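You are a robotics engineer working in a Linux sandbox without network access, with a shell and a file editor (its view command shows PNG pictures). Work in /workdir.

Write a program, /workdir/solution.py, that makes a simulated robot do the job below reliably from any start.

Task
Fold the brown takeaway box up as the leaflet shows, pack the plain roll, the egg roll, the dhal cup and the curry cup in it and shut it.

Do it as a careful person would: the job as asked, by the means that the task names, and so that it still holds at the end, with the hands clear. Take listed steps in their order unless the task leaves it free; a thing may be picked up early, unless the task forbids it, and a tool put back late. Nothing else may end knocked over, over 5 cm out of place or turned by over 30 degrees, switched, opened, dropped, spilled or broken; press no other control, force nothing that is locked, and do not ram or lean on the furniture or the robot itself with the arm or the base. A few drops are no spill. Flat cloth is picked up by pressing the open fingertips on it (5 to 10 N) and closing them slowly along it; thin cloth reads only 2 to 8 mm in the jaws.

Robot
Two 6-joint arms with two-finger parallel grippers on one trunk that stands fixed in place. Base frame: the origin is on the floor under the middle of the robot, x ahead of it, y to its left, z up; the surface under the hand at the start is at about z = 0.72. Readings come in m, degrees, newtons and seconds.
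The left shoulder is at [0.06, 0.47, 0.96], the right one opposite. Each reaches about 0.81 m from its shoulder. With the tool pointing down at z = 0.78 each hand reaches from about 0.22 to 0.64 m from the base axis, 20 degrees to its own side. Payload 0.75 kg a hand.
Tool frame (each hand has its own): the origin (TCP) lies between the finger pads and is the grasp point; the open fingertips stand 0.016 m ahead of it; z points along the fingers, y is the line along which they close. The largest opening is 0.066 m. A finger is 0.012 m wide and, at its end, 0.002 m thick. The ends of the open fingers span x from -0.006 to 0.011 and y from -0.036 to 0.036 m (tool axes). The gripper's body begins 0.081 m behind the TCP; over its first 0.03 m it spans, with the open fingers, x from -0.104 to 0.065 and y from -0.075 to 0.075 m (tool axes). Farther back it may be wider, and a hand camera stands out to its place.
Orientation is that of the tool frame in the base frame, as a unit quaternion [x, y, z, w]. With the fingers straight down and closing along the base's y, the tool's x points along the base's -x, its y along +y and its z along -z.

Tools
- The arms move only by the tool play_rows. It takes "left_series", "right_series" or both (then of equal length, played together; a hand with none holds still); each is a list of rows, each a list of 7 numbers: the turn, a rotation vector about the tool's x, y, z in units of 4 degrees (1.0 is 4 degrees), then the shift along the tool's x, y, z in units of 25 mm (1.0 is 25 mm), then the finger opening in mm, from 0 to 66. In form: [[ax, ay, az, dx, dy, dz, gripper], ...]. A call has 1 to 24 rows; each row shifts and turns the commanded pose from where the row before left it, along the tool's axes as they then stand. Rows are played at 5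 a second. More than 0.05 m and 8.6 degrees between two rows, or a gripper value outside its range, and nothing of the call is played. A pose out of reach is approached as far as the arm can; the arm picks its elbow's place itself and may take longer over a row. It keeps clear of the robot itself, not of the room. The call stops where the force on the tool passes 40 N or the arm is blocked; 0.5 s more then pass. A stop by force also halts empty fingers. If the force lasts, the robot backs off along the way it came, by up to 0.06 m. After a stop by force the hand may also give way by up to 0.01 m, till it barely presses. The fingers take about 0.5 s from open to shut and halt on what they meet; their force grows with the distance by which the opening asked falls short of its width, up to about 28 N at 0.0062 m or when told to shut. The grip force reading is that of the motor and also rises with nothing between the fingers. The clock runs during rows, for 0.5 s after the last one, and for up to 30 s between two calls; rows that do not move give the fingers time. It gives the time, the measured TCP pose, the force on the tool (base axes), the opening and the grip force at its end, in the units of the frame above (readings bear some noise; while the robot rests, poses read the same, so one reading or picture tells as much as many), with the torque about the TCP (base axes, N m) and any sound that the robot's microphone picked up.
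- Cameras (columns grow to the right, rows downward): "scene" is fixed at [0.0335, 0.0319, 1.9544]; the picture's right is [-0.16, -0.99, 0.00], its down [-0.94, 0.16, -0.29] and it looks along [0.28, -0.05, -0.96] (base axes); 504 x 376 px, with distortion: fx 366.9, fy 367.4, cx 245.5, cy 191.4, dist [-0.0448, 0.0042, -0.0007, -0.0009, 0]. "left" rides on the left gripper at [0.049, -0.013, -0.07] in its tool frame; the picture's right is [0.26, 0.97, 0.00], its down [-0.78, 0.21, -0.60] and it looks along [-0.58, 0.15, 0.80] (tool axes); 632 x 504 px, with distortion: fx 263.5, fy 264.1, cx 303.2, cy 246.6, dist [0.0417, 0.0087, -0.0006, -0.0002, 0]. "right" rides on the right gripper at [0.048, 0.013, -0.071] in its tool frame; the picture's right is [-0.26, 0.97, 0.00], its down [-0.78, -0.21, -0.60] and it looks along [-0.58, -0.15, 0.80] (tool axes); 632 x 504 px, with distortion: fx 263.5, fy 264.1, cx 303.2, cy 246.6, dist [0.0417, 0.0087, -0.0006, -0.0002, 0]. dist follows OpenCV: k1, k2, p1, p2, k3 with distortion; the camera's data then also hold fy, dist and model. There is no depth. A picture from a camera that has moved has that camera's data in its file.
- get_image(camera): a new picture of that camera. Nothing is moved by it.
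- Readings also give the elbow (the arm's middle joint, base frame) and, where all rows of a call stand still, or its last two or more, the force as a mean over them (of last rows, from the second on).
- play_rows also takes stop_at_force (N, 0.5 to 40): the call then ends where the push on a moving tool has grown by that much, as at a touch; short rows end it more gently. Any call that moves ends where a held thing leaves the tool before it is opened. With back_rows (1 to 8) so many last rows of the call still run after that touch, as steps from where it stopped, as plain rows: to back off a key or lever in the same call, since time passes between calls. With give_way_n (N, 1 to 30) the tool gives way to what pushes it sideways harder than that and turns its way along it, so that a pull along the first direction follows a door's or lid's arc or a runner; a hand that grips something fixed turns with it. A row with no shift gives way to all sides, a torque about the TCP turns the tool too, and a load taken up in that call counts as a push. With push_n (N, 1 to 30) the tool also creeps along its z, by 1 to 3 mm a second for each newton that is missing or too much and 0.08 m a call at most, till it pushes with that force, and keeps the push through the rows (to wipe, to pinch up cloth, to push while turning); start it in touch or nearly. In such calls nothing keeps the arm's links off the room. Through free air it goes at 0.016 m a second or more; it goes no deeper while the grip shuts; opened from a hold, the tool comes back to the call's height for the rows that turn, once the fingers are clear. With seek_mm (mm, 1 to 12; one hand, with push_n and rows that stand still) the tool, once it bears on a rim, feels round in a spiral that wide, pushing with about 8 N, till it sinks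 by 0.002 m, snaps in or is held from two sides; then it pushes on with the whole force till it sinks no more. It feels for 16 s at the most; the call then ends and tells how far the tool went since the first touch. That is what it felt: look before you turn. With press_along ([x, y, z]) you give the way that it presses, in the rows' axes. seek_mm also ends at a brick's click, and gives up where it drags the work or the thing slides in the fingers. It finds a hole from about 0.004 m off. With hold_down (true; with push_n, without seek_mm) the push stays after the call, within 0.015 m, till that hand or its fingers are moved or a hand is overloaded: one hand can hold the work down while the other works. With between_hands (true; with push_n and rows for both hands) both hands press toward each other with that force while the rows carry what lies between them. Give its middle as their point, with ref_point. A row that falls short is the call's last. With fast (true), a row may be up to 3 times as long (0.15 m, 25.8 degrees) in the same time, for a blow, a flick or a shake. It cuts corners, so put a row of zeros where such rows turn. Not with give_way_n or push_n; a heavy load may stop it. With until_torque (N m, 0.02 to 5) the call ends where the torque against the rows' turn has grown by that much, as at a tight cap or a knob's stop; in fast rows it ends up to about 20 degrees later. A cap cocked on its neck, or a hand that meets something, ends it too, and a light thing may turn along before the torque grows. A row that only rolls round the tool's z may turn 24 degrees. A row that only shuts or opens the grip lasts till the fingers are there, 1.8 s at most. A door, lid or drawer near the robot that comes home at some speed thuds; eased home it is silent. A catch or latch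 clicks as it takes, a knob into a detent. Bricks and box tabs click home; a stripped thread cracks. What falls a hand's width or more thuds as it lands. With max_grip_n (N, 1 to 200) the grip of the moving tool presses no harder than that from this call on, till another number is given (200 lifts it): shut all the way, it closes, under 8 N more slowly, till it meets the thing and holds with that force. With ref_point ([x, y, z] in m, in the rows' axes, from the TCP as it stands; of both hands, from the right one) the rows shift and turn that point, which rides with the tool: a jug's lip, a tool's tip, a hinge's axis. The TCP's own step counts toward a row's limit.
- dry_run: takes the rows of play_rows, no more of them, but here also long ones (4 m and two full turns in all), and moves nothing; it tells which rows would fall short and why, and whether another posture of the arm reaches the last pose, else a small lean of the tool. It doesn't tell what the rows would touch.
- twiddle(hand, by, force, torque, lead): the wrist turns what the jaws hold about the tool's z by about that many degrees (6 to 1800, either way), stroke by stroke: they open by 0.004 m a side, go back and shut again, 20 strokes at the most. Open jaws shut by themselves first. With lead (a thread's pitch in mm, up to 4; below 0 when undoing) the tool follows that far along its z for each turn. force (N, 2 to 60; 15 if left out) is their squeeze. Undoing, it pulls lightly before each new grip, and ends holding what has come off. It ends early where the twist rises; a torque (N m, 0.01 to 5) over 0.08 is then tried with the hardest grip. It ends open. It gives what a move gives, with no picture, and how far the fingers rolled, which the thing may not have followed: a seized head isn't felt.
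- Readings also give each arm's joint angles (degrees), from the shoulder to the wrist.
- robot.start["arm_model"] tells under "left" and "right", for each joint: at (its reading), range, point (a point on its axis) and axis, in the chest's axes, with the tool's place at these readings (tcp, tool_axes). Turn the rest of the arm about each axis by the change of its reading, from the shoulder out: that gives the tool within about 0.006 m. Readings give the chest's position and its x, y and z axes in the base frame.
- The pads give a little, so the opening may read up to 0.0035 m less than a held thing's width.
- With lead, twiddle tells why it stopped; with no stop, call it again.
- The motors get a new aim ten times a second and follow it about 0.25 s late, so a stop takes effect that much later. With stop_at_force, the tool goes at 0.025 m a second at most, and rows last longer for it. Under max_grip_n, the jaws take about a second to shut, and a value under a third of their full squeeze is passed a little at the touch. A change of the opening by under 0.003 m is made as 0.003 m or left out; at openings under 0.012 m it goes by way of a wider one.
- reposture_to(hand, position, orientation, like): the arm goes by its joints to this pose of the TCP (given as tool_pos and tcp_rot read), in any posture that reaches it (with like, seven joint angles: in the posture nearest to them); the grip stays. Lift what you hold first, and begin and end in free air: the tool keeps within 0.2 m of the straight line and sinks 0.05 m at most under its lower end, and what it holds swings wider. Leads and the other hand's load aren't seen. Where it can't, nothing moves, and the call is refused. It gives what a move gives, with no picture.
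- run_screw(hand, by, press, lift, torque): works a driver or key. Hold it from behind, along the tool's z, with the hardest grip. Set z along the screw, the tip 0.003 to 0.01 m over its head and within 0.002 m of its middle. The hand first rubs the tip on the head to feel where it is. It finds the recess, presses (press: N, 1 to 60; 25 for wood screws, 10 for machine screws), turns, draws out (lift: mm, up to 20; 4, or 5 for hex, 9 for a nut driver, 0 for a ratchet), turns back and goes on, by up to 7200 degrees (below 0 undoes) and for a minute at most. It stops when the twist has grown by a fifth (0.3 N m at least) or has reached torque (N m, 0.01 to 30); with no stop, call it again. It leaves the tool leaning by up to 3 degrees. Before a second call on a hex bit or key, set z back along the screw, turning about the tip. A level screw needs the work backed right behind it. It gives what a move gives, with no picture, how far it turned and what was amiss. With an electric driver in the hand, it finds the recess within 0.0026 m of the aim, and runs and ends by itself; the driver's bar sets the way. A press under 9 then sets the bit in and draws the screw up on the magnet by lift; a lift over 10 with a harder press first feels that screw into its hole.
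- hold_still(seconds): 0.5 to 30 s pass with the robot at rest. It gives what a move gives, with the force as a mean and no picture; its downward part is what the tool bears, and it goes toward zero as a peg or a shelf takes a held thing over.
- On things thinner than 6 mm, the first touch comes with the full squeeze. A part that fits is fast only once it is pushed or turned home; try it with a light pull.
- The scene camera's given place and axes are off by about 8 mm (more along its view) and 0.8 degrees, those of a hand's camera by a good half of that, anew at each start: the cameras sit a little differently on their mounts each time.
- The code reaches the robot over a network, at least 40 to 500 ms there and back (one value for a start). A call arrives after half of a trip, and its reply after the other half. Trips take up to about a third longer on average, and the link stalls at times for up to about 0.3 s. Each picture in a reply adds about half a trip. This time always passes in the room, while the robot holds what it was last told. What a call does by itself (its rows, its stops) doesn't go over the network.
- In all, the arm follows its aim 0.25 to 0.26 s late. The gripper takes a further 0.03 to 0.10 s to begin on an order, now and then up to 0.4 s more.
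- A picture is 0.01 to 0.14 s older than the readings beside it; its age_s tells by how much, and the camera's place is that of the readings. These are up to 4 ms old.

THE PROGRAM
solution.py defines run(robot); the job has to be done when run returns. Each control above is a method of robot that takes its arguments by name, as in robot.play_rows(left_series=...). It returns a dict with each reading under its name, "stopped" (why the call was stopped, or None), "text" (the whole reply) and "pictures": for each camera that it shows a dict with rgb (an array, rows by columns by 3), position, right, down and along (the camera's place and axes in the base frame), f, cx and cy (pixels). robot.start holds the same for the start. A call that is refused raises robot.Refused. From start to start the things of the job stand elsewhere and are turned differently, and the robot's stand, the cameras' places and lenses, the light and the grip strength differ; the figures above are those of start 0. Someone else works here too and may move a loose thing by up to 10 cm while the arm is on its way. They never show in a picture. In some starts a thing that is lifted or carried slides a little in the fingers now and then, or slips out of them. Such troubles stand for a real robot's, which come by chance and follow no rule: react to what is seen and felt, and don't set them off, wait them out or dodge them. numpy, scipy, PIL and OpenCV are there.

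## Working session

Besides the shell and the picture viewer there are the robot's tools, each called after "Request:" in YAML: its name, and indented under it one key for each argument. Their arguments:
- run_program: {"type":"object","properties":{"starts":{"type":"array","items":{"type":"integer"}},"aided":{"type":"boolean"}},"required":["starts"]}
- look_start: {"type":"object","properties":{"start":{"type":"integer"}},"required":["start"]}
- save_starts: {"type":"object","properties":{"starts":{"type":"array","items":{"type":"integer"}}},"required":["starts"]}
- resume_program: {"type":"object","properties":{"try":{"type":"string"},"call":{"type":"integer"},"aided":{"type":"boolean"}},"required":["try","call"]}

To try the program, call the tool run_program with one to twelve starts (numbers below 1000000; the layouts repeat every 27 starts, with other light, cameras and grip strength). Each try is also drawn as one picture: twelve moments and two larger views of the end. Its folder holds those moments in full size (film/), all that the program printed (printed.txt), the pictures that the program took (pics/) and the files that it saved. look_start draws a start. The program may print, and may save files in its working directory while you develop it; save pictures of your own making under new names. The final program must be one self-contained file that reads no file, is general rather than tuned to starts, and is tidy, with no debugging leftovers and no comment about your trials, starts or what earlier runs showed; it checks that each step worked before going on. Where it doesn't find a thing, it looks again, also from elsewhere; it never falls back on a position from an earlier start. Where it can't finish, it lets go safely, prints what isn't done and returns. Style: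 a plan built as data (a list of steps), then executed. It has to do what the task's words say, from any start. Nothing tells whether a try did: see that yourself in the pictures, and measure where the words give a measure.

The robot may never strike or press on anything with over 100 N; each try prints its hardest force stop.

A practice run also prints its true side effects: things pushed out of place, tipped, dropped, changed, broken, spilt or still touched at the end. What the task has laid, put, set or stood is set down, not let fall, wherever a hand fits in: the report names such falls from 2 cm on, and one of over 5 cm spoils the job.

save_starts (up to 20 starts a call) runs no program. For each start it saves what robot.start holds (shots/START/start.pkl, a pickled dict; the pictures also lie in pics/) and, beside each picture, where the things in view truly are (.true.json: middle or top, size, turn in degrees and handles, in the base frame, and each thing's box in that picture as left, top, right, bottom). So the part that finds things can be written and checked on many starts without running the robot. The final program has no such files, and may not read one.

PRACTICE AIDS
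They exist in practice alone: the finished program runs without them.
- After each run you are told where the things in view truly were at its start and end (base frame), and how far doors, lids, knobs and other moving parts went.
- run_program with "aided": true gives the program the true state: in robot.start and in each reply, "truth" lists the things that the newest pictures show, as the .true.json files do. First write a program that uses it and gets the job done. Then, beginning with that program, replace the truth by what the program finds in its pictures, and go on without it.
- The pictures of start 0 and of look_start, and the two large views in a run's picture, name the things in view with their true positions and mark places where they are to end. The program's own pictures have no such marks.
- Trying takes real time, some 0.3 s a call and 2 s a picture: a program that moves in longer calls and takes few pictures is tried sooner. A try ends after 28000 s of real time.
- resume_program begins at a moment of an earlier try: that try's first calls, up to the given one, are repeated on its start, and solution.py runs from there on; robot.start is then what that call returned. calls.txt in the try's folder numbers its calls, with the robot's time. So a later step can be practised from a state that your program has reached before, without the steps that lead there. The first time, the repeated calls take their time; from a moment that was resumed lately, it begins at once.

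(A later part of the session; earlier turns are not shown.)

```bash
cd /workdir && cat src/a_base.py src/f_rig.py src/c_blank.py
```

```text
import copy
import re
from itertools import product

import cv2
import numpy as np
from scipy.spatial.transform import Rotation

HANDS = ("left", "right")
UP = np.array([0.0, 0.0, 1.0])
TABLE = 0.72


# ---------------------------------------------------------------- frames

def unit(v):
    v = np.asarray(v, float)
    return v / np.linalg.norm(v, axis=-1, keepdims=True)


def rotation(vector):
    return cv2.Rodrigues(np.asarray(vector, float))[0]


def turn(axis, degrees):
    return rotation(unit(axis) * np.radians(degrees))


def turn_vector(R):
    return Rotation.from_matrix(R).as_rotvec()


def frame(R=None, p=(0, 0, 0)):
    T = np.eye(4)
    if R is not None:
        T[:3, :3] = R
    T[:3, 3] = p
    return T


def inverse(T):
    return frame(T[:3, :3].T, -T[:3, :3].T @ T[:3, 3])


def apply(T, points):
    return np.asarray(points, float) @ T[:3, :3].T + T[:3, 3]


def about(point, axis, degrees):
    """The motion that turns about a line."""
    R = turn(axis, degrees)
    return frame(R, np.asarray(point, float) - R @ np.asarray(point, float))


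def nudge(six):
    """A small motion from a shift and a rotation vector."""
    return frame(rotation(six[3:6]), six[:3])


def gap(A, B):
    """Shift and rotation vector from frame A to frame B, in A's axes."""
    D = inverse(A) @ B
    return np.r_[D[:3, 3], turn_vector(D[:3, :3])]


def on_table(x, y, yaw, z=0.0):
    return frame(turn(UP, yaw), (x, y, z))


def yaw_of(T):
    return float(np.degrees(np.arctan2(T[1, 0], T[0, 0])))


# ---------------------------------------------------------------- pictures

def disc(size):
    return cv2.getStructuringElement(cv2.MORPH_ELLIPSE, (size, size))


class Picture:
    def __init__(self, data):
        self.rgb = np.asarray(data["rgb"])[:, :, :3].astype(np.float32)
        self.rgb *= np.clip(140 / (np.percentile(self.rgb, 80) + 1), 1, 8)
        self.height, self.width = self.rgb.shape[:2]
        self.f = np.array([data["f"], data.get("fy", data["f"])], float)
        self.centre = np.array([data["cx"], data["cy"]], float)
        self.dist = np.asarray(data.get("dist", np.zeros(5)), float)
        u, _, vt = np.linalg.svd(np.c_[data["right"], data["down"], data["along"]])
        self.pose = frame(u @ vt, data["position"])
        soft = cv2.GaussianBlur(self.rgb, (0, 0), 0.8)
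        self.grey = soft.mean(axis=2)
        self.warmth = (soft[..., 0] - soft[..., 2]) / (soft[..., 0] + soft[..., 2] + 40)
        self.redness = (soft[..., 0] - soft[..., 1]) / (soft[..., 0] + soft[..., 1] + 40)
        shade = np.log(self.grey + 10)
        self.flutes = cv2.GaussianBlur(cv2.morphologyEx(shade, cv2.MORPH_BLACKHAT, disc(11)), (0, 0), 1.0)
        self.hidden = np.zeros_like(self.grey)
        self.hide(cv2.morphologyEx(((self.grey < 55) & (self.warmth < 0.1)).astype(np.uint8), cv2.MORPH_OPEN, disc(7)))

    def hide(self, mask):
        """Notes where the robot itself stands in the picture."""
        self.hidden = np.maximum(self.hidden, cv2.dilate(mask, disc(9)))

    def project(self, points):
        """Pixels of points that are given in the camera's frame."""
        depth = np.maximum(points[..., 2], 1e-3)
        x, y = np.clip(points[..., 0] / depth, -3, 3), np.clip(points[..., 1] / depth, -3, 3)
        k1, k2, p1, p2 = self.dist[:4]
        r2 = x * x + y * y
        s = 1 + k1 * r2 + k2 * r2 * r2
        return np.stack([x * s + 2 * p1 * x * y + p2 * (r2 + 2 * x * x),
                         y * s + p1 * (r2 + 2 * y * y) + 2 * p2 * x * y], -1) * self.f + self.centre

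    def rays(self, pixels):
        """Directions, in the camera's frame, in which pixels look."""
        K = np.array([[self.f[0], 0, self.centre[0]], [0, self.f[1], self.centre[1]], [0, 0, 1]])
        flat = cv2.undistortPoints(np.asarray(pixels, float).reshape(-1, 1, 2), K, self.dist)[:, 0]
        return np.c_[flat, np.ones(len(flat))]

    def inside(self, pixels, margin=2):
        return ((pixels[..., 0] > margin) & (pixels[..., 0] < self.width - 1 - margin)
                & (pixels[..., 1] > margin) & (pixels[..., 1] < self.height - 1 - margin))


def sample(image, pixels):
    pixels = np.asarray(pixels, np.float32)
    flat = pixels.reshape(-1, pixels.shape[-2], 2)
    values = cv2.remap(image, flat[..., 0], flat[..., 1], cv2.INTER_LINEAR, borderMode=cv2.BORDER_REPLICATE)
    return values.reshape(pixels.shape[:-1] + image.shape[2:])


def peak(scores, steps):
    """Place and height of the highest score of each row, between the samples."""
    rows = np.arange(len(scores))
    k = np.clip(scores.argmax(axis=1), 1, scores.shape[1] - 2)
    a, b, c = scores[rows, k - 1], scores[rows, k], scores[rows, k + 1]
    shift = np.clip(0.5 * (a - c) / np.minimum(a - 2 * b + c, -1e-9), -1, 1)
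    return steps[k] + shift * (steps[1] - steps[0]), b


# ---------------------------------------------------------------- moving and looking

FRICTION = np.radians([0.35, 0.75, 0.43, 0.18, 0.18, 0.34])  # how far each joint trails its command
STIFFNESS = np.array([90.0, 300.0, 220.0, 30.0, 75.0, 15.0])  # N m per radian
OPEN = 0.066


class Trouble(Exception):
    """A step did not go as it should."""


class Stopped(Trouble):
    """The robot ended a move by itself."""


def line(A, B, step=0.03, degrees=7.0):
    """Frames from A (left out) to B."""
    six = gap(A, B)
    count = int(max(np.linalg.norm(six[:3]) / step, np.degrees(np.linalg.norm(six[3:])) / degrees)) + 1
    return [A @ nudge(six * (k + 1) / count) for k in range(count)]


def row_of(why):
    """The row in which a call was stopped."""
    found = re.search(r"row (\d+)", why)
    return int(found.group(1)) if found else 24


def tip_at(R, point, local=TIP):
    """The tool's frame with these axes that puts a point of the tool on the given one."""
    return frame(R, np.asarray(point, float) - R @ local)


def raised(T, height):
    return frame(p=UP * height) @ T


def pointing(way, elevation):
    """Tool axes that point along a level way and this steeply down, with the camera underneath."""
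    return tool_axes(way * np.cos(np.radians(elevation)) - UP * np.sin(np.radians(elevation)), np.cross(UP, way))


class Rig:
    """The robot, moved by where its tools truly are to be."""

    def __init__(self, robot):
        self.robot, self.reading, self.belief = robot, robot.start, Belief()
        self.opening = {hand: robot.start[hand + "_width"] for hand in HANDS}
        self.aim, self.sent, self.heading, self.sag = {}, {}, {}, {}
        self.food, self.edge, self.clicks = {}, 0.0, 0
        for hand in HANDS:
            self.take_stock(hand)

    def take_stock(self, hand):
        self.aim[hand], self.heading[hand], self.sag[hand] = self.joints(hand), np.zeros(6), np.radians([0, 0.4, -0.3, 0, 0, 0])
        self.sent[hand] = links(hand, self.joints(hand))[0]

    def joints(self, hand):
        return joints_of(self.reading, hand)

    def width(self, hand):
        return self.reading[hand + "_width"]

    def force(self, hand):
        return np.array(self.reading[hand + "_force"])

    def tool(self, hand):
        return self.belief.tool(hand, self.joints(hand))

    def aimed(self, hand):
        return self.belief.tool(hand, self.aim[hand])

    def solve(self, hand, poses, near=None):
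        """Joint readings along these true poses, or None where one is out of reach."""
        offset = self.belief.x[OFFSETS[hand]]
        path = [self.aim[hand] if near is None else near]
        for T in poses:
            q = solve_joints(hand, T, path[-1] + offset)
            if q is None or joint_room(q - offset) < 1.5:
                return None
            path.append(q - offset)
        return path[1:]

    def course(self, hand, poses, opening=None, force=(0, 0, 0), at=TIP):
        """Stations through true poses, bearing on the point `at` of the tool with the force."""
        path = self.solve(hand, poses)
        if path is None:
            raise Trouble(f"the {hand} hand does not reach there")
        forces = np.broadcast_to(force, (len(poses), 3))
        return self.stations(hand, path, opening, [np.r_[F, np.cross(T[:3, :3] @ at, F)] for T, F in zip(poses, forces)])

    def stations(self, hand, path, opening=None, wrenches=None):
        """For each set of joint angles: these, the way the joints move, the pose to command and the opening."""
        openings = np.broadcast_to(self.opening[hand] if opening is None else opening, len(path))
        stations, last, heading = [], self.aim[hand], self.heading[hand]
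        for k, q in enumerate(path):
            heading, last = np.clip(heading + (q - last) / np.radians(0.1), -1, 1), q
            give = 0 if wrenches is None else jacobian(hand, q).T @ wrenches[k] / STIFFNESS
            stations.append((q, heading, links(hand, q - self.sag[hand] + FRICTION * heading + give)[0], openings[k]))
        return stations

    def drive(self, courses, carrying=False, **options):
        """Plays equally long lists of stations, one list for each hand that moves."""
        done, total, slips = 0, len(next(iter(courses.values()))), 0
        while done < total:
            rows, owners, sent = {hand: [] for hand in courses}, [], dict(self.sent)
            for k in range(done, total):
                count = max(len(line(sent[hand], course[k][2], 0.048, 8.4)) for hand, course in courses.items())
                if owners and len(owners) + count > 24:
                    break
                for hand, course in courses.items():
                    start, whole = sent[hand], gap(sent[hand], course[k][2])
                    for T in (start @ nudge(whole * (n + 1) / count) for n in range(count)):
                        six, sent[hand] = gap(sent[hand], T), T
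                        rows[hand].append([*map(float, np.r_[np.degrees(six[3:]) / 4, six[:3] / 0.025, np.clip(course[k][3], 0, OPEN) * 1000])])
                owners += [k] * count
            self.reading = self.robot.play_rows(**{hand + "_series": rows[hand] for hand in courses}, **options)
            self.clicks += self.reading["text"].count("click")
            why = self.reading["stopped"] or "".join(re.findall(r"out of reach.*", self.reading["text"]))
            if why:
                done, slips = owners[min(row_of(why), len(owners)) - 1], slips + 1
                for hand, course in courses.items():
                    self.take_stock(hand)
                    self.opening[hand] = course[done][3]
                if carrying or slips > 4 or "left the tool" not in why:
                    raise Stopped(f"a move was stopped: {why}")
            else:
                done = owners[-1] + 1
                for hand, course in courses.items():
                    self.aim[hand], self.heading[hand], self.sent[hand], self.opening[hand] = course[done - 1]

    def play(self, hand, poses, opening=None, force=(0, 0, 0), at=TIP, **options):
        self.drive({hand: self.course(hand, poses, opening, force, at)}, **options)

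    def follow(self, hand, path, opening=None, **options):
        self.drive({hand: self.stations(hand, path, opening)}, **options)

    def miss(self, hand):
        """How far the fingertips stand off their aim."""
        return apply(self.tool(hand), TIP) - apply(self.aimed(hand), TIP)

    def trim(self, hand):
        """Learns from a move through free air how far the joints come to rest off their aim."""
        error = self.joints(hand) - self.aim[hand]
        error = error * 0.75 / max(1, np.abs(error).max() / 0.06, np.linalg.norm(self.miss(hand)) / 0.014)
        self.aim[hand], self.sag[hand] = self.aim[hand] + error, self.sag[hand] + error

    def insist(self, hand, again, way, allowed):
        """Presses harder, by trimming and moving again, till the fingertips are that near their aim along a way. Tells whether they are."""
        for _ in range(3):
            if abs(self.miss(hand) @ way) < allowed or np.linalg.norm(self.force(hand)) > 25:
                break
            self.trim(hand)
            again()
        return abs(self.miss(hand) @ way) < 2 * allowed

    def go(self, hand, T, opening=None, step=0.03, degrees=7.0, **options):
        self.play(hand, line(self.aimed(hand), T, step, degrees), opening, **options)

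    def grip(self, hand, opening, rows=3, **options):
        self.play(hand, [self.aimed(hand)] * rows, opening, **options)

    def wait(self, seconds):
        self.reading = self.robot.hold_still(seconds=seconds)

    def swing(self, hand, q, opening=None):
        """Goes by the joints."""
        count = int(np.abs(q - self.aim[hand]).max() / np.radians(6.5)) + 1
        self.follow(hand, list(np.linspace(self.aim[hand], q, count + 1)[1:]), opening)

    def posture(self, hand, poses):
        """The joints at the first of these poses from which all are reached with most room, and that room."""
        best, poses = (None, -1.0), poses[:1] + [T for A, B in zip(poses, poses[1:]) for T in line(A, B, 0.06, 12.0)]
        for roll in (-2.0, 2.0):
            path = self.solve(hand, poses, np.array([0, 0, np.pi / 2, 0, np.pi / 2, roll]))
            if path is not None and np.abs(np.diff(path, axis=0)).max(initial=0) < 0.8:
                best = max(best, (path[0], min(map(joint_room, path))), key=lambda option: option[1])
        return best

    def choose(self, hand, options, poses):
        """Of options in falling order of liking, the first whose poses leave the joints good room, else the roomiest."""
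        best = (None, 0.0)
        for option in options:
            room = self.posture(hand, poses(option))[1]
            if room > 10:
                return option
            best = max(best, (option, room), key=lambda pair: pair[1])
        if best[0] is None:
            raise Trouble(f"the {hand} hand does not reach there")
        return best[0]

    def travel(self, hand, T, opening=None, clear=0.13, **options):
        """Goes up, over and down to a pose; the fingertips pass this high over the table."""
        def above(T):
            return raised(T, max(0.0, TABLE + clear - apply(T, TIP)[2]))

        q, _ = self.posture(hand, [above(T), T])
        if q is None:
            raise Trouble(f"the {hand} hand does not reach there")
        up = self.solve(hand, line(self.aimed(hand), above(self.aimed(hand))))
        start = up[-1] if up else self.aim[hand]
        count = int(np.abs(q - start).max() / np.radians(6.5)) + 1
        over = self.solve(hand, [above(self.belief.tool(hand, p)) for p in np.linspace(start, q, count + 1)[1:]], start)
        over = over or list(np.linspace(start, q, count + 1)[1:])
        path = (up or []) + over + self.solve(hand, line(above(T), T), q)
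        openings = np.full(len(path), self.opening[hand] if opening is None else opening)
        openings[:len(up or [])] = self.opening[hand]
        self.follow(hand, path, openings, **options)
        self.trim(hand)
        self.belief.loosen(hand)

    def park(self, hand):
        """Takes a hand to its own side, out of the scene camera's way."""
        place = tip_at(pointing(X_AXIS, 90), (0.33, np.sign(SHOULDERS[hand][1]) * 0.58, TABLE + 0.26))
        if np.linalg.norm(gap(self.aimed(hand), place)[:3]) > 0.06:
            self.travel(hand, place, OPEN, 0.24)

    def view(self, hand, target, options):
        """Turns a hand's camera on a point; the options are level ways to look, elevations of the tool and distances."""
        def pose(option):
            way, elevation, distance = option
            return tip_at(pointing(unit(way), elevation), target, self.belief.mounts[hand][:3, 3] + distance * unit([-0.36, 0, 0.93]))

        self.travel(hand, pose(self.choose(hand, options, lambda option: [pose(option)])), OPEN, 0.16)

    def picture(self, camera):
        picture = Picture(self.robot.get_image(camera=camera)["pictures"][camera])
        picture.joints = None if camera == "scene" else self.joints(camera)
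        if camera in self.belief.mounts:
            picture.hide(finger_mask(picture, self.belief.mounts[camera], self.width(camera)))
        return picture

    def eye(self, camera, picture):
        return self.belief.eye(camera, picture, picture.joints)

    def glance(self, camera, moved=None, picture=None, reaches=(0.0,), least=GOOD_MATCH):
        """Fits the box to a picture and tells whether it fits; `moved` gives the angles at which creases that were just worked should rest."""
        for name, angle in (moved or {}).items():
            self.belief.expect(name, angle, 20 if abs(angle - self.belief.angles()[name]) > 6 else 7)
        picture = picture or self.picture(camera)
        return any(self.belief.see_box(camera, picture, picture.joints, reach, least) for reach in reaches)

    def look(self, camera, moved=None, picture=None, reach=0.0):
        if not self.glance(camera, moved, picture, (reach, 0.04), FAIR_MATCH):
            raise Trouble("the box does not show as it should")

    def review(self, moved=None, camera="left"):
        """Looks at the box after handling it; from higher up if it does not show well from where the hand is."""
        if self.opening[camera] < 0.055:
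            self.grip(camera, OPEN)
        self.belief.unsettle()
        near = self.picture(camera)
        if not self.glance(camera, moved, near, least=SURE_MATCH) or any(self.belief.doubt(name) > 4 for name in moved or ()):
            self.belief.unsettle(0.02, 8)
            self.overlook(camera)
            self.look(camera, moved, reach=0.08)
            self.glance(camera, picture=near)

    def overlook(self, hand):
        middle = self.belief.box()[:3, 3]
        way = (middle - SHOULDERS[hand]) * (1, 1, 0)
        self.view(hand, middle, [(way, elevation, 0.33) for elevation in (95, 85, 75, 65, 55, 45)])


# ---------------------------------------------------------------- the box

# The box's frame lies in the middle of its floor, halfway through the card: x toward the right side,
# y toward the lid, z up. Outlines are those of the flat blank, in mm, anticlockwise, each beginning
# with its crease.
CARD = 0.003
HALF_WIDTH, HALF_DEPTH, WALL = 0.0965, 0.0815, 0.0533


def mirrored(outline):
    return [(-x, y) for x, y in outline[1::-1] + outline[:1:-1]]


SIDE = [(96.5, 81.5), (96.5, -81.5), (100, -78.2), (148, -78.2), (149.8, -78.2), (149.8, 78.2), (148, 78.2), (100, 78.2)]
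FRONT_EAR = [(148, -78.2), (99.7, -78.2), (99.7, -137), (138, -137), (148, -119)]
BACK_EAR = [(99.7, 78.2), (148, 78.2), (148, 119), (138, 137), (99.7, 137)]
WING = [(92, 280), (92, 141), (106, 146), (116, 153.5), (124, 163), (131, 175), (137, 189), (137, 263)]
PANELS = {
    "floor": (None, [(-96.5, -81.5), (96.5, -81.5), (96.5, 81.5), (-96.5, 81.5)]),
    "right side": ("floor", SIDE),
    "left side": ("floor", mirrored(SIDE)),
    "right front ear": ("right side", FRONT_EAR),
    "left front ear": ("left side", mirrored(FRONT_EAR)),
    "right back ear": ("right side", BACK_EAR),
    "left back ear": ("left side", mirrored(BACK_EAR)),
    "front wall": ("floor", [(98, -81.5), (-98, -81.5), (-98, -134.8), (98, -134.8)]),
    "wall top": ("front wall", [(94, -134.8), (-94, -134.8), (-94, -141.5), (94, -141.5)]),
    "inner wall": ("wall top", [(94, -141.5), (-94, -141.5), (-92, -191.5), (-70, -191.5), (-69, -194), (-37, -194),
                                (-36, -191.5), (36, -191.5), (37, -194), (69, -194), (70, -191.5), (92, -191.5)]),
    "back wall": ("floor", [(-98, 81.5), (98, 81.5), (98, 134.8), (-98, 134.8)]),
    "lid": ("back wall", [(-92, 134.8), (92, 134.8), (92, 287.6), (-92, 287.6)]),
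    "right lid wing": ("lid", WING),
    "left lid wing": ("lid", mirrored(WING)),
    "lid flap": ("lid", [(-87, 287.6), (87, 287.6), (75, 332), (-75, 332)]),
}
OUTLINES = {name: np.c_[np.array(outline) / 1000, np.zeros(len(outline))] for name, (_, outline) in PANELS.items()}
CREASES = list(PANELS)[1:]
SLOTS = [np.array([(x0, -72.8, 0), (x1, -72.8, 0), (x1, -77.2, 0), (x0, -77.2, 0)]) / 1000
         for x0, x1 in ((34.7, 71.3), (-71.3, -34.7))]


def crease(name):
    """A point of a panel's crease and the axis about which it folds up, on the flat blank."""
    a, b = OUTLINES[name][:2]
    return (a + b) / 2, unit(b - a)


def panel_frames(angles):
    """For each panel, the motion from the flat blank to where it is at these fold angles."""
    frames = {"floor": np.eye(4)}
    for name in CREASES:
        frames[name] = frames[PANELS[name][0]] @ about(*crease(name), angles.get(name, 0.0))
    return frames
```

```bash
cd /workdir && cat src/e_world.py src/e_find.py
```

```text
# ---------------------------------------------------------------- what is believed about the arms and the box

FAIR_MATCH, GOOD_MATCH, SURE_MATCH = 0.55, 0.7, 0.84  # shares of the outline that have to show
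UNSURE = 5.0  # a crease whose angle is in doubt by more degrees is sought anew
OFFSETS = {"left": slice(0, 6), "right": slice(6, 12), "scene": slice(12, 18)}
BOX, FOLDS, UNKNOWNS = slice(18, 24), slice(24, 24 + len(CREASES)), 24 + len(CREASES)


class Belief:
    """A Kalman filter over the joints' true offsets, the scene camera's, the box's place and its fold angles."""

    def __init__(self):
        self.x = np.zeros(UNKNOWNS)
        joints = np.radians([2.0, 1.0, 1.0, 3.5, 2.5, 3.0])
        self.P = np.diag(np.r_[joints, joints, 0.006, 0.006, 0.01, np.radians([0.7] * 3),
                               0.02, 0.02, 0.001, 0.002, 0.002, 0.1, [0.002] * len(CREASES)] ** 2)
        self.mounts, self.held = {}, np.zeros(len(CREASES), bool)

    def box(self, x=None):
        six = (self.x if x is None else x)[BOX]
        return frame(rotation(UP * six[5]) @ rotation([six[3], six[4], 0]), six[:3] + UP * (TABLE + CARD / 2))

    def angles(self, x=None):
        return dict(zip(CREASES, np.degrees((self.x if x is None else x)[FOLDS])))

    def doubt(self, name):
        index = FOLDS.start + CREASES.index(name)
        return np.degrees(np.sqrt(self.P[index, index]))

    def forget(self, index, value, doubt):
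        self.P[index, :] = self.P[:, index] = 0
        self.x[index], self.P[index, index] = value, doubt ** 2

    def place_box(self, T, shift=0.01, degrees=3.0):
        for k, value, doubt in ((0, T[0, 3], shift), (1, T[1, 3], shift), (5, np.radians(yaw_of(T)), np.radians(degrees))):
            self.forget(BOX.start + k, value, doubt)

    def unsettle(self, shift=0.008, degrees=2.5):
        """The box has been handled: it may have moved, and its bent creases with it."""
        doubts = np.r_[shift, shift, 0, 0, 0, np.radians(degrees), np.where(np.abs(self.x[FOLDS]) > 0.15, 0.035, 0.005) * ~self.held]
        self.P[BOX.start:, BOX.start:] += np.diag(doubts ** 2)

    def loosen(self, hand):
        """The offsets of an arm change a little with its posture."""
        self.P[OFFSETS[hand], OFFSETS[hand]] += np.diag(np.radians([0.1, 0.15, 0.15, 0.15, 0.15, 0.15]) ** 2)

    def expect(self, name, degrees, doubt=10.0):
        self.forget(FOLDS.start + CREASES.index(name), np.radians(degrees), np.radians(doubt))

    def lock(self, angles):
        """The tabs hold these creases from now on."""
        for name, degrees in angles.items():
            self.expect(name, degrees, 0.5)
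            self.held[CREASES.index(name)] = True

    def tool(self, hand, q, x=None):
        return links(hand, q + (self.x if x is None else x)[OFFSETS[hand]])[0]

    def eye(self, camera, picture, q, x=None):
        x = self.x if x is None else x
        if camera == "scene":
            return picture.pose @ nudge(x[OFFSETS[camera]])
        return self.tool(camera, q, x) @ self.mounts[camera]

    def feel(self, hand, q, local, height, doubt=0.0008):
        """Takes in that a point of the tool rests at a known height."""
        def level(x):
            return apply(self.tool(hand, q, x), local)[2]

        J = np.array([(level(self.x + step) - level(self.x)) / 1e-6 for step in np.eye(UNKNOWNS) * 1e-6])
        gain = self.P @ J / (J @ self.P @ J + doubt ** 2)
        self.x, self.P = self.x + gain * (height - level(self.x)), self.P - np.outer(gain, J @ self.P)

    def see_box(self, camera, picture, q, reach, least):
        """Fits the box to a picture, after seeking it that far around, and tells whether it fits."""
        angles, moved = self.angles(), {name: self.doubt(name) for name in CREASES if self.doubt(name) > UNSURE}
        unsure = HANGS_ON[EDGE_PANEL][:, [CREASES.index(name) for name in moved]].any(axis=1)
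        fits = []
        for shift in [(0, 0)] + [(-1, 0), (1, 0), (0, -1), (0, 1)] * bool(moved and not reach):
            sight = Sight(self, camera, picture, q)
            sight.x[BOX][:2] += 0.012 * np.array(shift)
            if reach:
                sight.seek(reach)
            sight.fit((15, 10, 5) if any(shift) else (30, 20, 10, 5), ~unsure)
            for name in moved:
                sight.scan(name)
            fits.append((sight.fit((10, 6, 3, 3), EDGE_PANEL >= 0) - 0.02 * any(shift), sight))
            if fits[0][0] > 0.95:
                break
        match, sight = max(fits, key=lambda fit: fit[0])
        if match > 0.3:
            strays = [name for name, held in zip(CREASES, self.held) if not held and name not in moved and sight.strays(name)]
            match, sight = max([(match, sight)] + [sight.mended(name) for name in strays], key=lambda fit: fit[0])
        if match > least:
            self.x, self.P = sight.x[:UNKNOWNS], np.linalg.inv(sight.certainty)[:UNKNOWNS, :UNKNOWNS]
            for name, doubt in moved.items():
                if not sight.shows(name):
                    self.expect(name, angles[name], doubt)
        return match > least


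class Sight:
    """The fit of a belief to one picture. Six more unknowns take up the camera's own small error."""

    def __init__(self, belief, camera, picture, q):
        self.belief, self.camera, self.picture, self.q = belief, camera, picture, q
        jitter = np.r_[[0.0007] * 3, [0.002] * 3] * (0.1 if camera == "scene" else 1)
        self.prior = np.diag(np.r_[np.zeros(UNKNOWNS), jitter ** -2.0])
        self.prior[:UNKNOWNS, :UNKNOWNS] = np.linalg.inv(belief.P)
        self.expected = np.r_[belief.x, np.zeros(6)]
        self.x, self.certainty = self.expected.copy(), self.prior
        self.sought = self.matched = np.zeros(0, int)

    def view(self, x):
        return inverse(self.belief.eye(self.camera, self.picture, self.q, x) @ nudge(x[UNKNOWNS:])) @ self.belief.box(x)

    def outline(self, x, among):
        return Outline(self.picture, self.view(x), panel_frames(self.belief.angles(x)), among)

    def seek(self, reach):
        """Sets the box where the picture's colours put it."""
        box, eye = self.belief.box(), self.belief.eye(self.camera, self.picture, self.q)
        marks = box_marks(self.belief.angles(), apply(inverse(box), eye[:3, 3]))
        spread = 180 if self.camera == "scene" else 30
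        found, _ = TopView(self.picture, eye, box[:2, 3], reach, 0.005, margin=0.35).find(marks, yaw_of(box) + np.arange(-spread, spread, 5), CARD / 2)
        self.x[BOX.start + np.array([0, 1, 5])] = *found[:2, 3], np.radians(yaw_of(found))

    def scan(self, name):
        """Sets a crease to the angle at which the edges of what hangs on it show best."""
        k, steps = CREASES.index(name), np.arange(-2.5, 2.6, 0.5)
        expected, doubt = np.degrees([self.expected[FOLDS.start + k], np.diag(np.linalg.inv(self.prior))[FOLDS.start + k] ** 0.5])
        low, high = (-45, 103) if "ear" in name else (-4, 125)

        def merit(angle):
            self.x[FOLDS.start + k] = np.radians(angle)
            outline = self.outline(self.x, HANGS_ON[EDGE_PANEL, k])
            if len(outline.index) == 0:
                return 0.0
            shown = np.clip(outline.evidence(steps), 0, 1) * (1 - (steps / 5) ** 2)
            return (shown.max(axis=1) - 0.45).sum() - min(0.5 * ((angle - expected) / doubt) ** 2, 12)

        self.x[FOLDS.start + k] = np.radians(max(np.arange(low, min(high, expected + 25), 1.5), key=merit))

    def tally(self, name):
        """How many points of what hangs on a crease were sought and how many matched. An ear counts only from near by."""
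        near = "ear" not in name or np.linalg.norm(apply(self.view(self.x) @ panel_frames(self.belief.angles())[name], crease(name)[0])) < 0.22
        return [near * HANGS_ON[EDGE_PANEL[index], CREASES.index(name)].sum() for index in (self.sought, self.matched)]

    def shows(self, name, share=0.55):
        """Whether enough was matched to tell a crease's angle."""
        sought, matched = self.tally(name)
        return matched >= max(5 if "ear" in name else 12, share * sought)

    def strays(self, name):
        """Whether what hangs on a crease is missing where it should show."""
        sought, matched = self.tally(name)
        return sought >= (8 if "ear" in name else 20) and matched < 0.45 * sought

    def mended(self, name):
        """The match and the fit with a crease sought anew; the match counts only where that is clearly better."""
        trial, k, P = copy.copy(self), FOLDS.start + CREASES.index(name), np.linalg.inv(self.prior)
        P[k, :] = P[:, k] = 0
        P[k, k] = np.radians(20) ** 2
        trial.x, trial.prior = self.x.copy(), np.linalg.inv(P)
        trial.scan(name)
        match = trial.fit((6, 3, 3), EDGE_PANEL >= 0)
        return match * (trial.shows(name, 0.7) and len(trial.matched) >= len(self.matched) + 6), trial

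    def fit(self, reaches, among):
        """Draws the outline onto the edges found within fewer and fewer pixels. Returns the share that matches."""
        picture = self.picture
        rigid = np.r_[OFFSETS[self.camera], BOX, UNKNOWNS:UNKNOWNS + 6]
        for reach in reaches:
            outline = self.outline(self.x, among & ((EDGE_PANEL != 0) | (reach < 6)))
            if len(outline.index) < 10:
                return 0.0
            steps = np.arange(-reach, reach + 0.1, 0.5)
            offset, strength = peak(outline.evidence(steps) * np.exp(-0.5 * (steps / reach) ** 2), steps)
            use = strength > 0.4
            if use.sum() < 10:
                return 0.0
            found, across = (outline.at + outline.across * offset[:, None])[use], outline.across[use]
            flat, index = outline.flat[use], outline.index[use]
            scale = max(0.6, reach / 5) * np.where(EDGE_CUT[index], 1, 1.6)
            for _ in range(3):
                x, V, frames = self.x, self.view(self.x), panel_frames(self.belief.angles(self.x))
                points = posed(frames, EDGE_PANEL[index], flat)
                seen = apply(V, points)
                at = picture.project(seen)
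                miss = ((at - found) * across).sum(axis=1)
                slope = np.stack([((picture.project(seen + step) - at) * across).sum(axis=1) / 1e-6
                                  for step in np.eye(3) * 1e-6], axis=1)
                J = np.zeros((len(miss), len(x)))
                for k in rigid:
                    J[:, k] = ((apply(self.view(x + 1e-6 * (np.arange(len(x)) == k)), points) - seen) * slope).sum(axis=1) / 1e-6
                for k, name in enumerate(CREASES):
                    pivot, axis = crease(name)
                    swing = np.cross(frames[name][:3, :3] @ axis, points - apply(frames[name], pivot))
                    J[:, FOLDS.start + k] = (swing @ V[:3, :3].T * slope).sum(axis=1) * HANGS_ON[EDGE_PANEL[index], k]
                weight = 1 / (scale ** 2 + miss ** 2) / 4
                self.certainty = J.T @ (J * weight[:, None]) + self.prior
                self.x = x - np.linalg.solve(self.certainty, J.T @ (weight * miss) + self.prior @ (x - self.expected))
            self.sought, self.matched = outline.index, index[np.abs(miss) < 2.5 * scale]
        return len(self.matched) / len(self.sought)


# ---------------------------------------------------------------- finding things by their colours

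# Colours are warmth and redness beyond those of the table.
WHITE, BROWN, CRUST, YELLOW, RED = (-0.01, 0.0), (0.16, 0.04), (0.205, 0.06), (0.45, 0.07), (0.19, 0.15)
FOOD = {"plain roll": WHITE, "egg roll": YELLOW, "dhal cup": CRUST, "curry cup": RED}
ROLL, CUP = np.array([0.042, 0.115, 0.027]), np.array([0.051, 0.051, 0.028])
FARTHEST = 0.67  # no hand reaches things that lie farther ahead


def grid(xs, ys):
    return np.stack(np.meshgrid(xs, ys, indexing="ij"), axis=-1)


def food_marks(name, ground):
    """Points of a thing on ground of that colour, the colours that may show at them, and how much they count. A roll lies along y."""
    x, y = grid(*[np.arange(-0.068, 0.0681, 0.002)] * 2).reshape(-1, 2).T
    if "cup" in name:
        r, points = np.hypot(x, y), np.c_[x, y, np.full(len(x), CUP[2])]
        return [(points[r < 0.0175], [WHITE], 0.3), (points[(r > 0.0185) & (r < 0.0252)], [FOOD[name]], 0.5),
                (points[(r > 0.028) & (r < 0.035)], [ground, BROWN] + [CRUST] * (ground == BROWN), 0.2)]
    points = np.c_[x, y, ROLL[2] / 2 * (1 + np.sqrt(np.maximum(0, 1 - (x / 0.021) ** 2 - (y / 0.0575) ** 8)))]
    beyond = np.maximum(np.abs(x) - 0.021, np.abs(y) - 0.0575)
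    lettered = (np.abs(x) < 0.007) & (np.abs(y) < 0.018)
    return [(points[(beyond < 0) & (np.abs(y) < 0.025) & ~lettered], [FOOD[name]], 0.3),
            (points[(beyond < -0.001) & (y > 0.027)], [CRUST], 0.225), (points[(beyond < -0.001) & (y < -0.027)], [CRUST], 0.225),
            (points[(beyond > 0.002) & (beyond < 0.009)], [ground], 0.25)]


def box_marks(angles, eye):
    """The same for the box at these fold angles; the eye is given in the box's frame."""
    frames, flat = panel_frames(angles), grid(np.arange(-0.15, 0.15, 0.005), np.arange(-0.2, 0.34, 0.005)).reshape(-1, 2)
    flat = np.c_[flat, np.zeros(len(flat))]
    card = np.vstack([apply(frames[name], flat[covers(name, flat[:, :2])]) for name in PANELS])
    around = np.vstack([posed(frames, EDGE_PANEL, EDGE_POINT + EDGE_OUT * step) for step in (0.006, 0.012, 0.018)])
    return [(card, [BROWN], 0.5), (around[np.isinf(first_hit(frames, eye, around - eye))], [WHITE], 0.5)]


class TopView:
    """A square of the table in a picture, as seen from above, with a margin around it."""

    def __init__(self, picture, eye, centre, reach, step=0.0025, height=0.0, margin=0.0):
        self.picture, self.eye, self.step, self.level = picture, eye, step, TABLE + height
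        steps = np.arange(-reach - margin, reach + margin + 1e-6, step)
        self.places = grid(centre[0] + steps, centre[1] + steps)
        self.beyond = np.abs(grid(steps, steps)).max(axis=2) > reach
        self.pixels, self.shown = self.trace(self.places)
        self.colours, self.bright = np.dstack([picture.warmth, picture.redness]), None
        pixels, shown = self.trace(grid(np.arange(0.3, 0.7, 0.005), np.arange(-0.22, 0.55, 0.005)))
        seen = sample(self.colours, pixels)[shown]
        if len(seen):
            low, high = np.percentile(seen[:, 0], (10, 40))
            self.colours = self.colours - np.median(seen[(seen[:, 0] >= low) & (seen[:, 0] <= high)], axis=0).astype(np.float32)

    def trace(self, places):
        """The pixels of these places, and which of them show."""
        points = apply(inverse(self.eye), np.dstack([places, np.full(places.shape[:2], self.level)]))
        pixels = self.picture.project(points)
        return pixels, self.picture.inside(pixels) & (points[..., 2] > 0.03) & (sample(self.picture.hidden, pixels) < 0.01)

    def unlike(self, colours):
        """For each pixel of the picture, how far it is from these colours, from 0 to 1."""
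        def far(colour):
            shade = 0 if self.bright is None or colour not in (BROWN, CRUST) else self.bright - (colour == CRUST)
            strength = np.clip(self.colours @ np.float32(colour) / np.dot(colour, colour), 1, 1.6)[..., None]
            return (((self.colours - strength * colour) / (max(0.14, colour[0] / 2.5), 0.08)) ** 2).sum(axis=2) + shade ** 2

        return np.where(self.picture.hidden > 0, 0.5, np.minimum(np.min([far(colour) for colour in colours], axis=0), 1)).astype(np.float32)

    def find(self, marks, yaws, floor=0.0):
        """The frame at which the marks fit best, and their misfit from 0 to 1."""
        maps = [self.unlike(colours) for _, colours, _ in marks]
        flat = [np.where(self.shown, sample(image, self.pixels), 0.5).astype(np.float32) - 0.5 for image in maps]
        middle, eye = np.r_[self.places.mean(axis=(0, 1)), TABLE + floor], self.eye[:3, 3]
        half = int(max(np.linalg.norm(points, axis=1).max() for points, _, _ in marks) / self.step * 1.5)
        best = (np.inf,)
        for yaw in yaws:
            misfit = 1.0 * self.beyond
            for (points, _, weight), image in zip(marks, flat):
                rays = apply(on_table(*middle[:2], yaw, middle[2]), points) - eye
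                cells = (eye + rays * (self.level - eye[2]) / rays[:, 2:] - middle)[:, :2] / self.step
                kernel = np.zeros((2 * half + 1, 2 * half + 1), np.float32)
                np.add.at(kernel, tuple(np.clip(np.round(cells).astype(int) + half, 0, 2 * half).T), weight / len(points))
                misfit = misfit + cv2.filter2D(image, -1, kernel, borderType=cv2.BORDER_CONSTANT)
            best = min(best, (misfit.min(), *self.places.reshape(-1, 2)[misfit.argmin()], yaw))

        def misfits(place):
            T = inverse(self.eye) @ on_table(*place, TABLE + floor)
            groups = [self.picture.project(apply(T, points)) for points, _, _ in marks]
            return [np.where(self.picture.inside(pixels), sample(image, pixels[None])[0], 0.5).mean() for pixels, image in zip(groups, maps)]

        def misfit(place):
            return np.dot(misfits(place), [weight for _, _, weight in marks])

        place, moves = np.array(best[1:]), np.diag([1, 1, 1000 * (len(yaws) > 1)])
        for size in np.repeat([0.003, 0.0015, 0.0007, 0.0003], 4):
            place = min(place + size * np.vstack([np.zeros(3), moves, -moves]), key=misfit)
        return on_table(*place, TABLE + floor), max(misfit(place), max(misfits(place)) - 0.35)


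def find_food(picture, eye, name, centre, reach, box):
    """Where a thing shows best that near a place, on the table or in the box, and its misfit."""
    view, yaws = TopView(picture, eye, centre, reach, height=0.022, margin=0.07), range(0, 180, 10) if "roll" in name else [0]
    outside = (np.abs((view.places - box[:2, 3]) @ box[:2, :2]) - (HALF_WIDTH, HALF_DEPTH)).max(axis=2)
    beyond, found = view.beyond | (view.places[..., 0] > FARTHEST), [(box, 1.0)]
    view.beyond = beyond | (outside < 0.015)
    if not view.beyond.all():
        found.append(view.find(food_marks(name, WHITE), yaws))
    view.beyond, floor = beyond | (outside > -0.015), view.shown & (outside < -0.01)
    if floor.any() and not view.beyond.all():  # in the box, crust differs from card only by its brightness
        dim = np.percentile(sample(picture.grey, view.pixels)[floor], 25)
        view.bright = np.clip(np.log((picture.grey + 5) / (dim + 5)) / 0.4 - 0.5, 0, 1)
        found.append(view.find(food_marks(name, BROWN), yaws, CARD))

    def dull(T):
        """Whether what is taken for a white label is no brighter than the ground."""
        label, *_, ground = [np.median(sample(picture.grey, picture.project(apply(inverse(eye) @ T, points))[None])) for points, _, _ in food_marks(name, WHITE)]
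        return name != "egg roll" and label < 1.08 * ground

    return min([(T, misfit + 0.12 * dull(T)) for T, misfit in found], key=lambda fit: fit[1])


def near_edge(picture, eye):
    """How far ahead of the robot the table begins."""
    view = TopView(picture, eye, (0.42, 0.2), 0.235)
    shade = np.log(sample(picture.grey, view.pixels) + 10)
    bare = view.shown & (sample(view.colours[..., 0], view.pixels) < 0.08)
    steps = (np.clip((shade[6:] - shade[:-6]) / 0.15, 0, 1) * bare[6:]).sum(axis=1) / (bare[6:].sum(axis=1) + 20)
    steps = steps[:len(steps) // 2]
    return view.places[3 + np.flatnonzero(steps > 0.7 * steps.max())[-1], 0, 0] - 0.005
```

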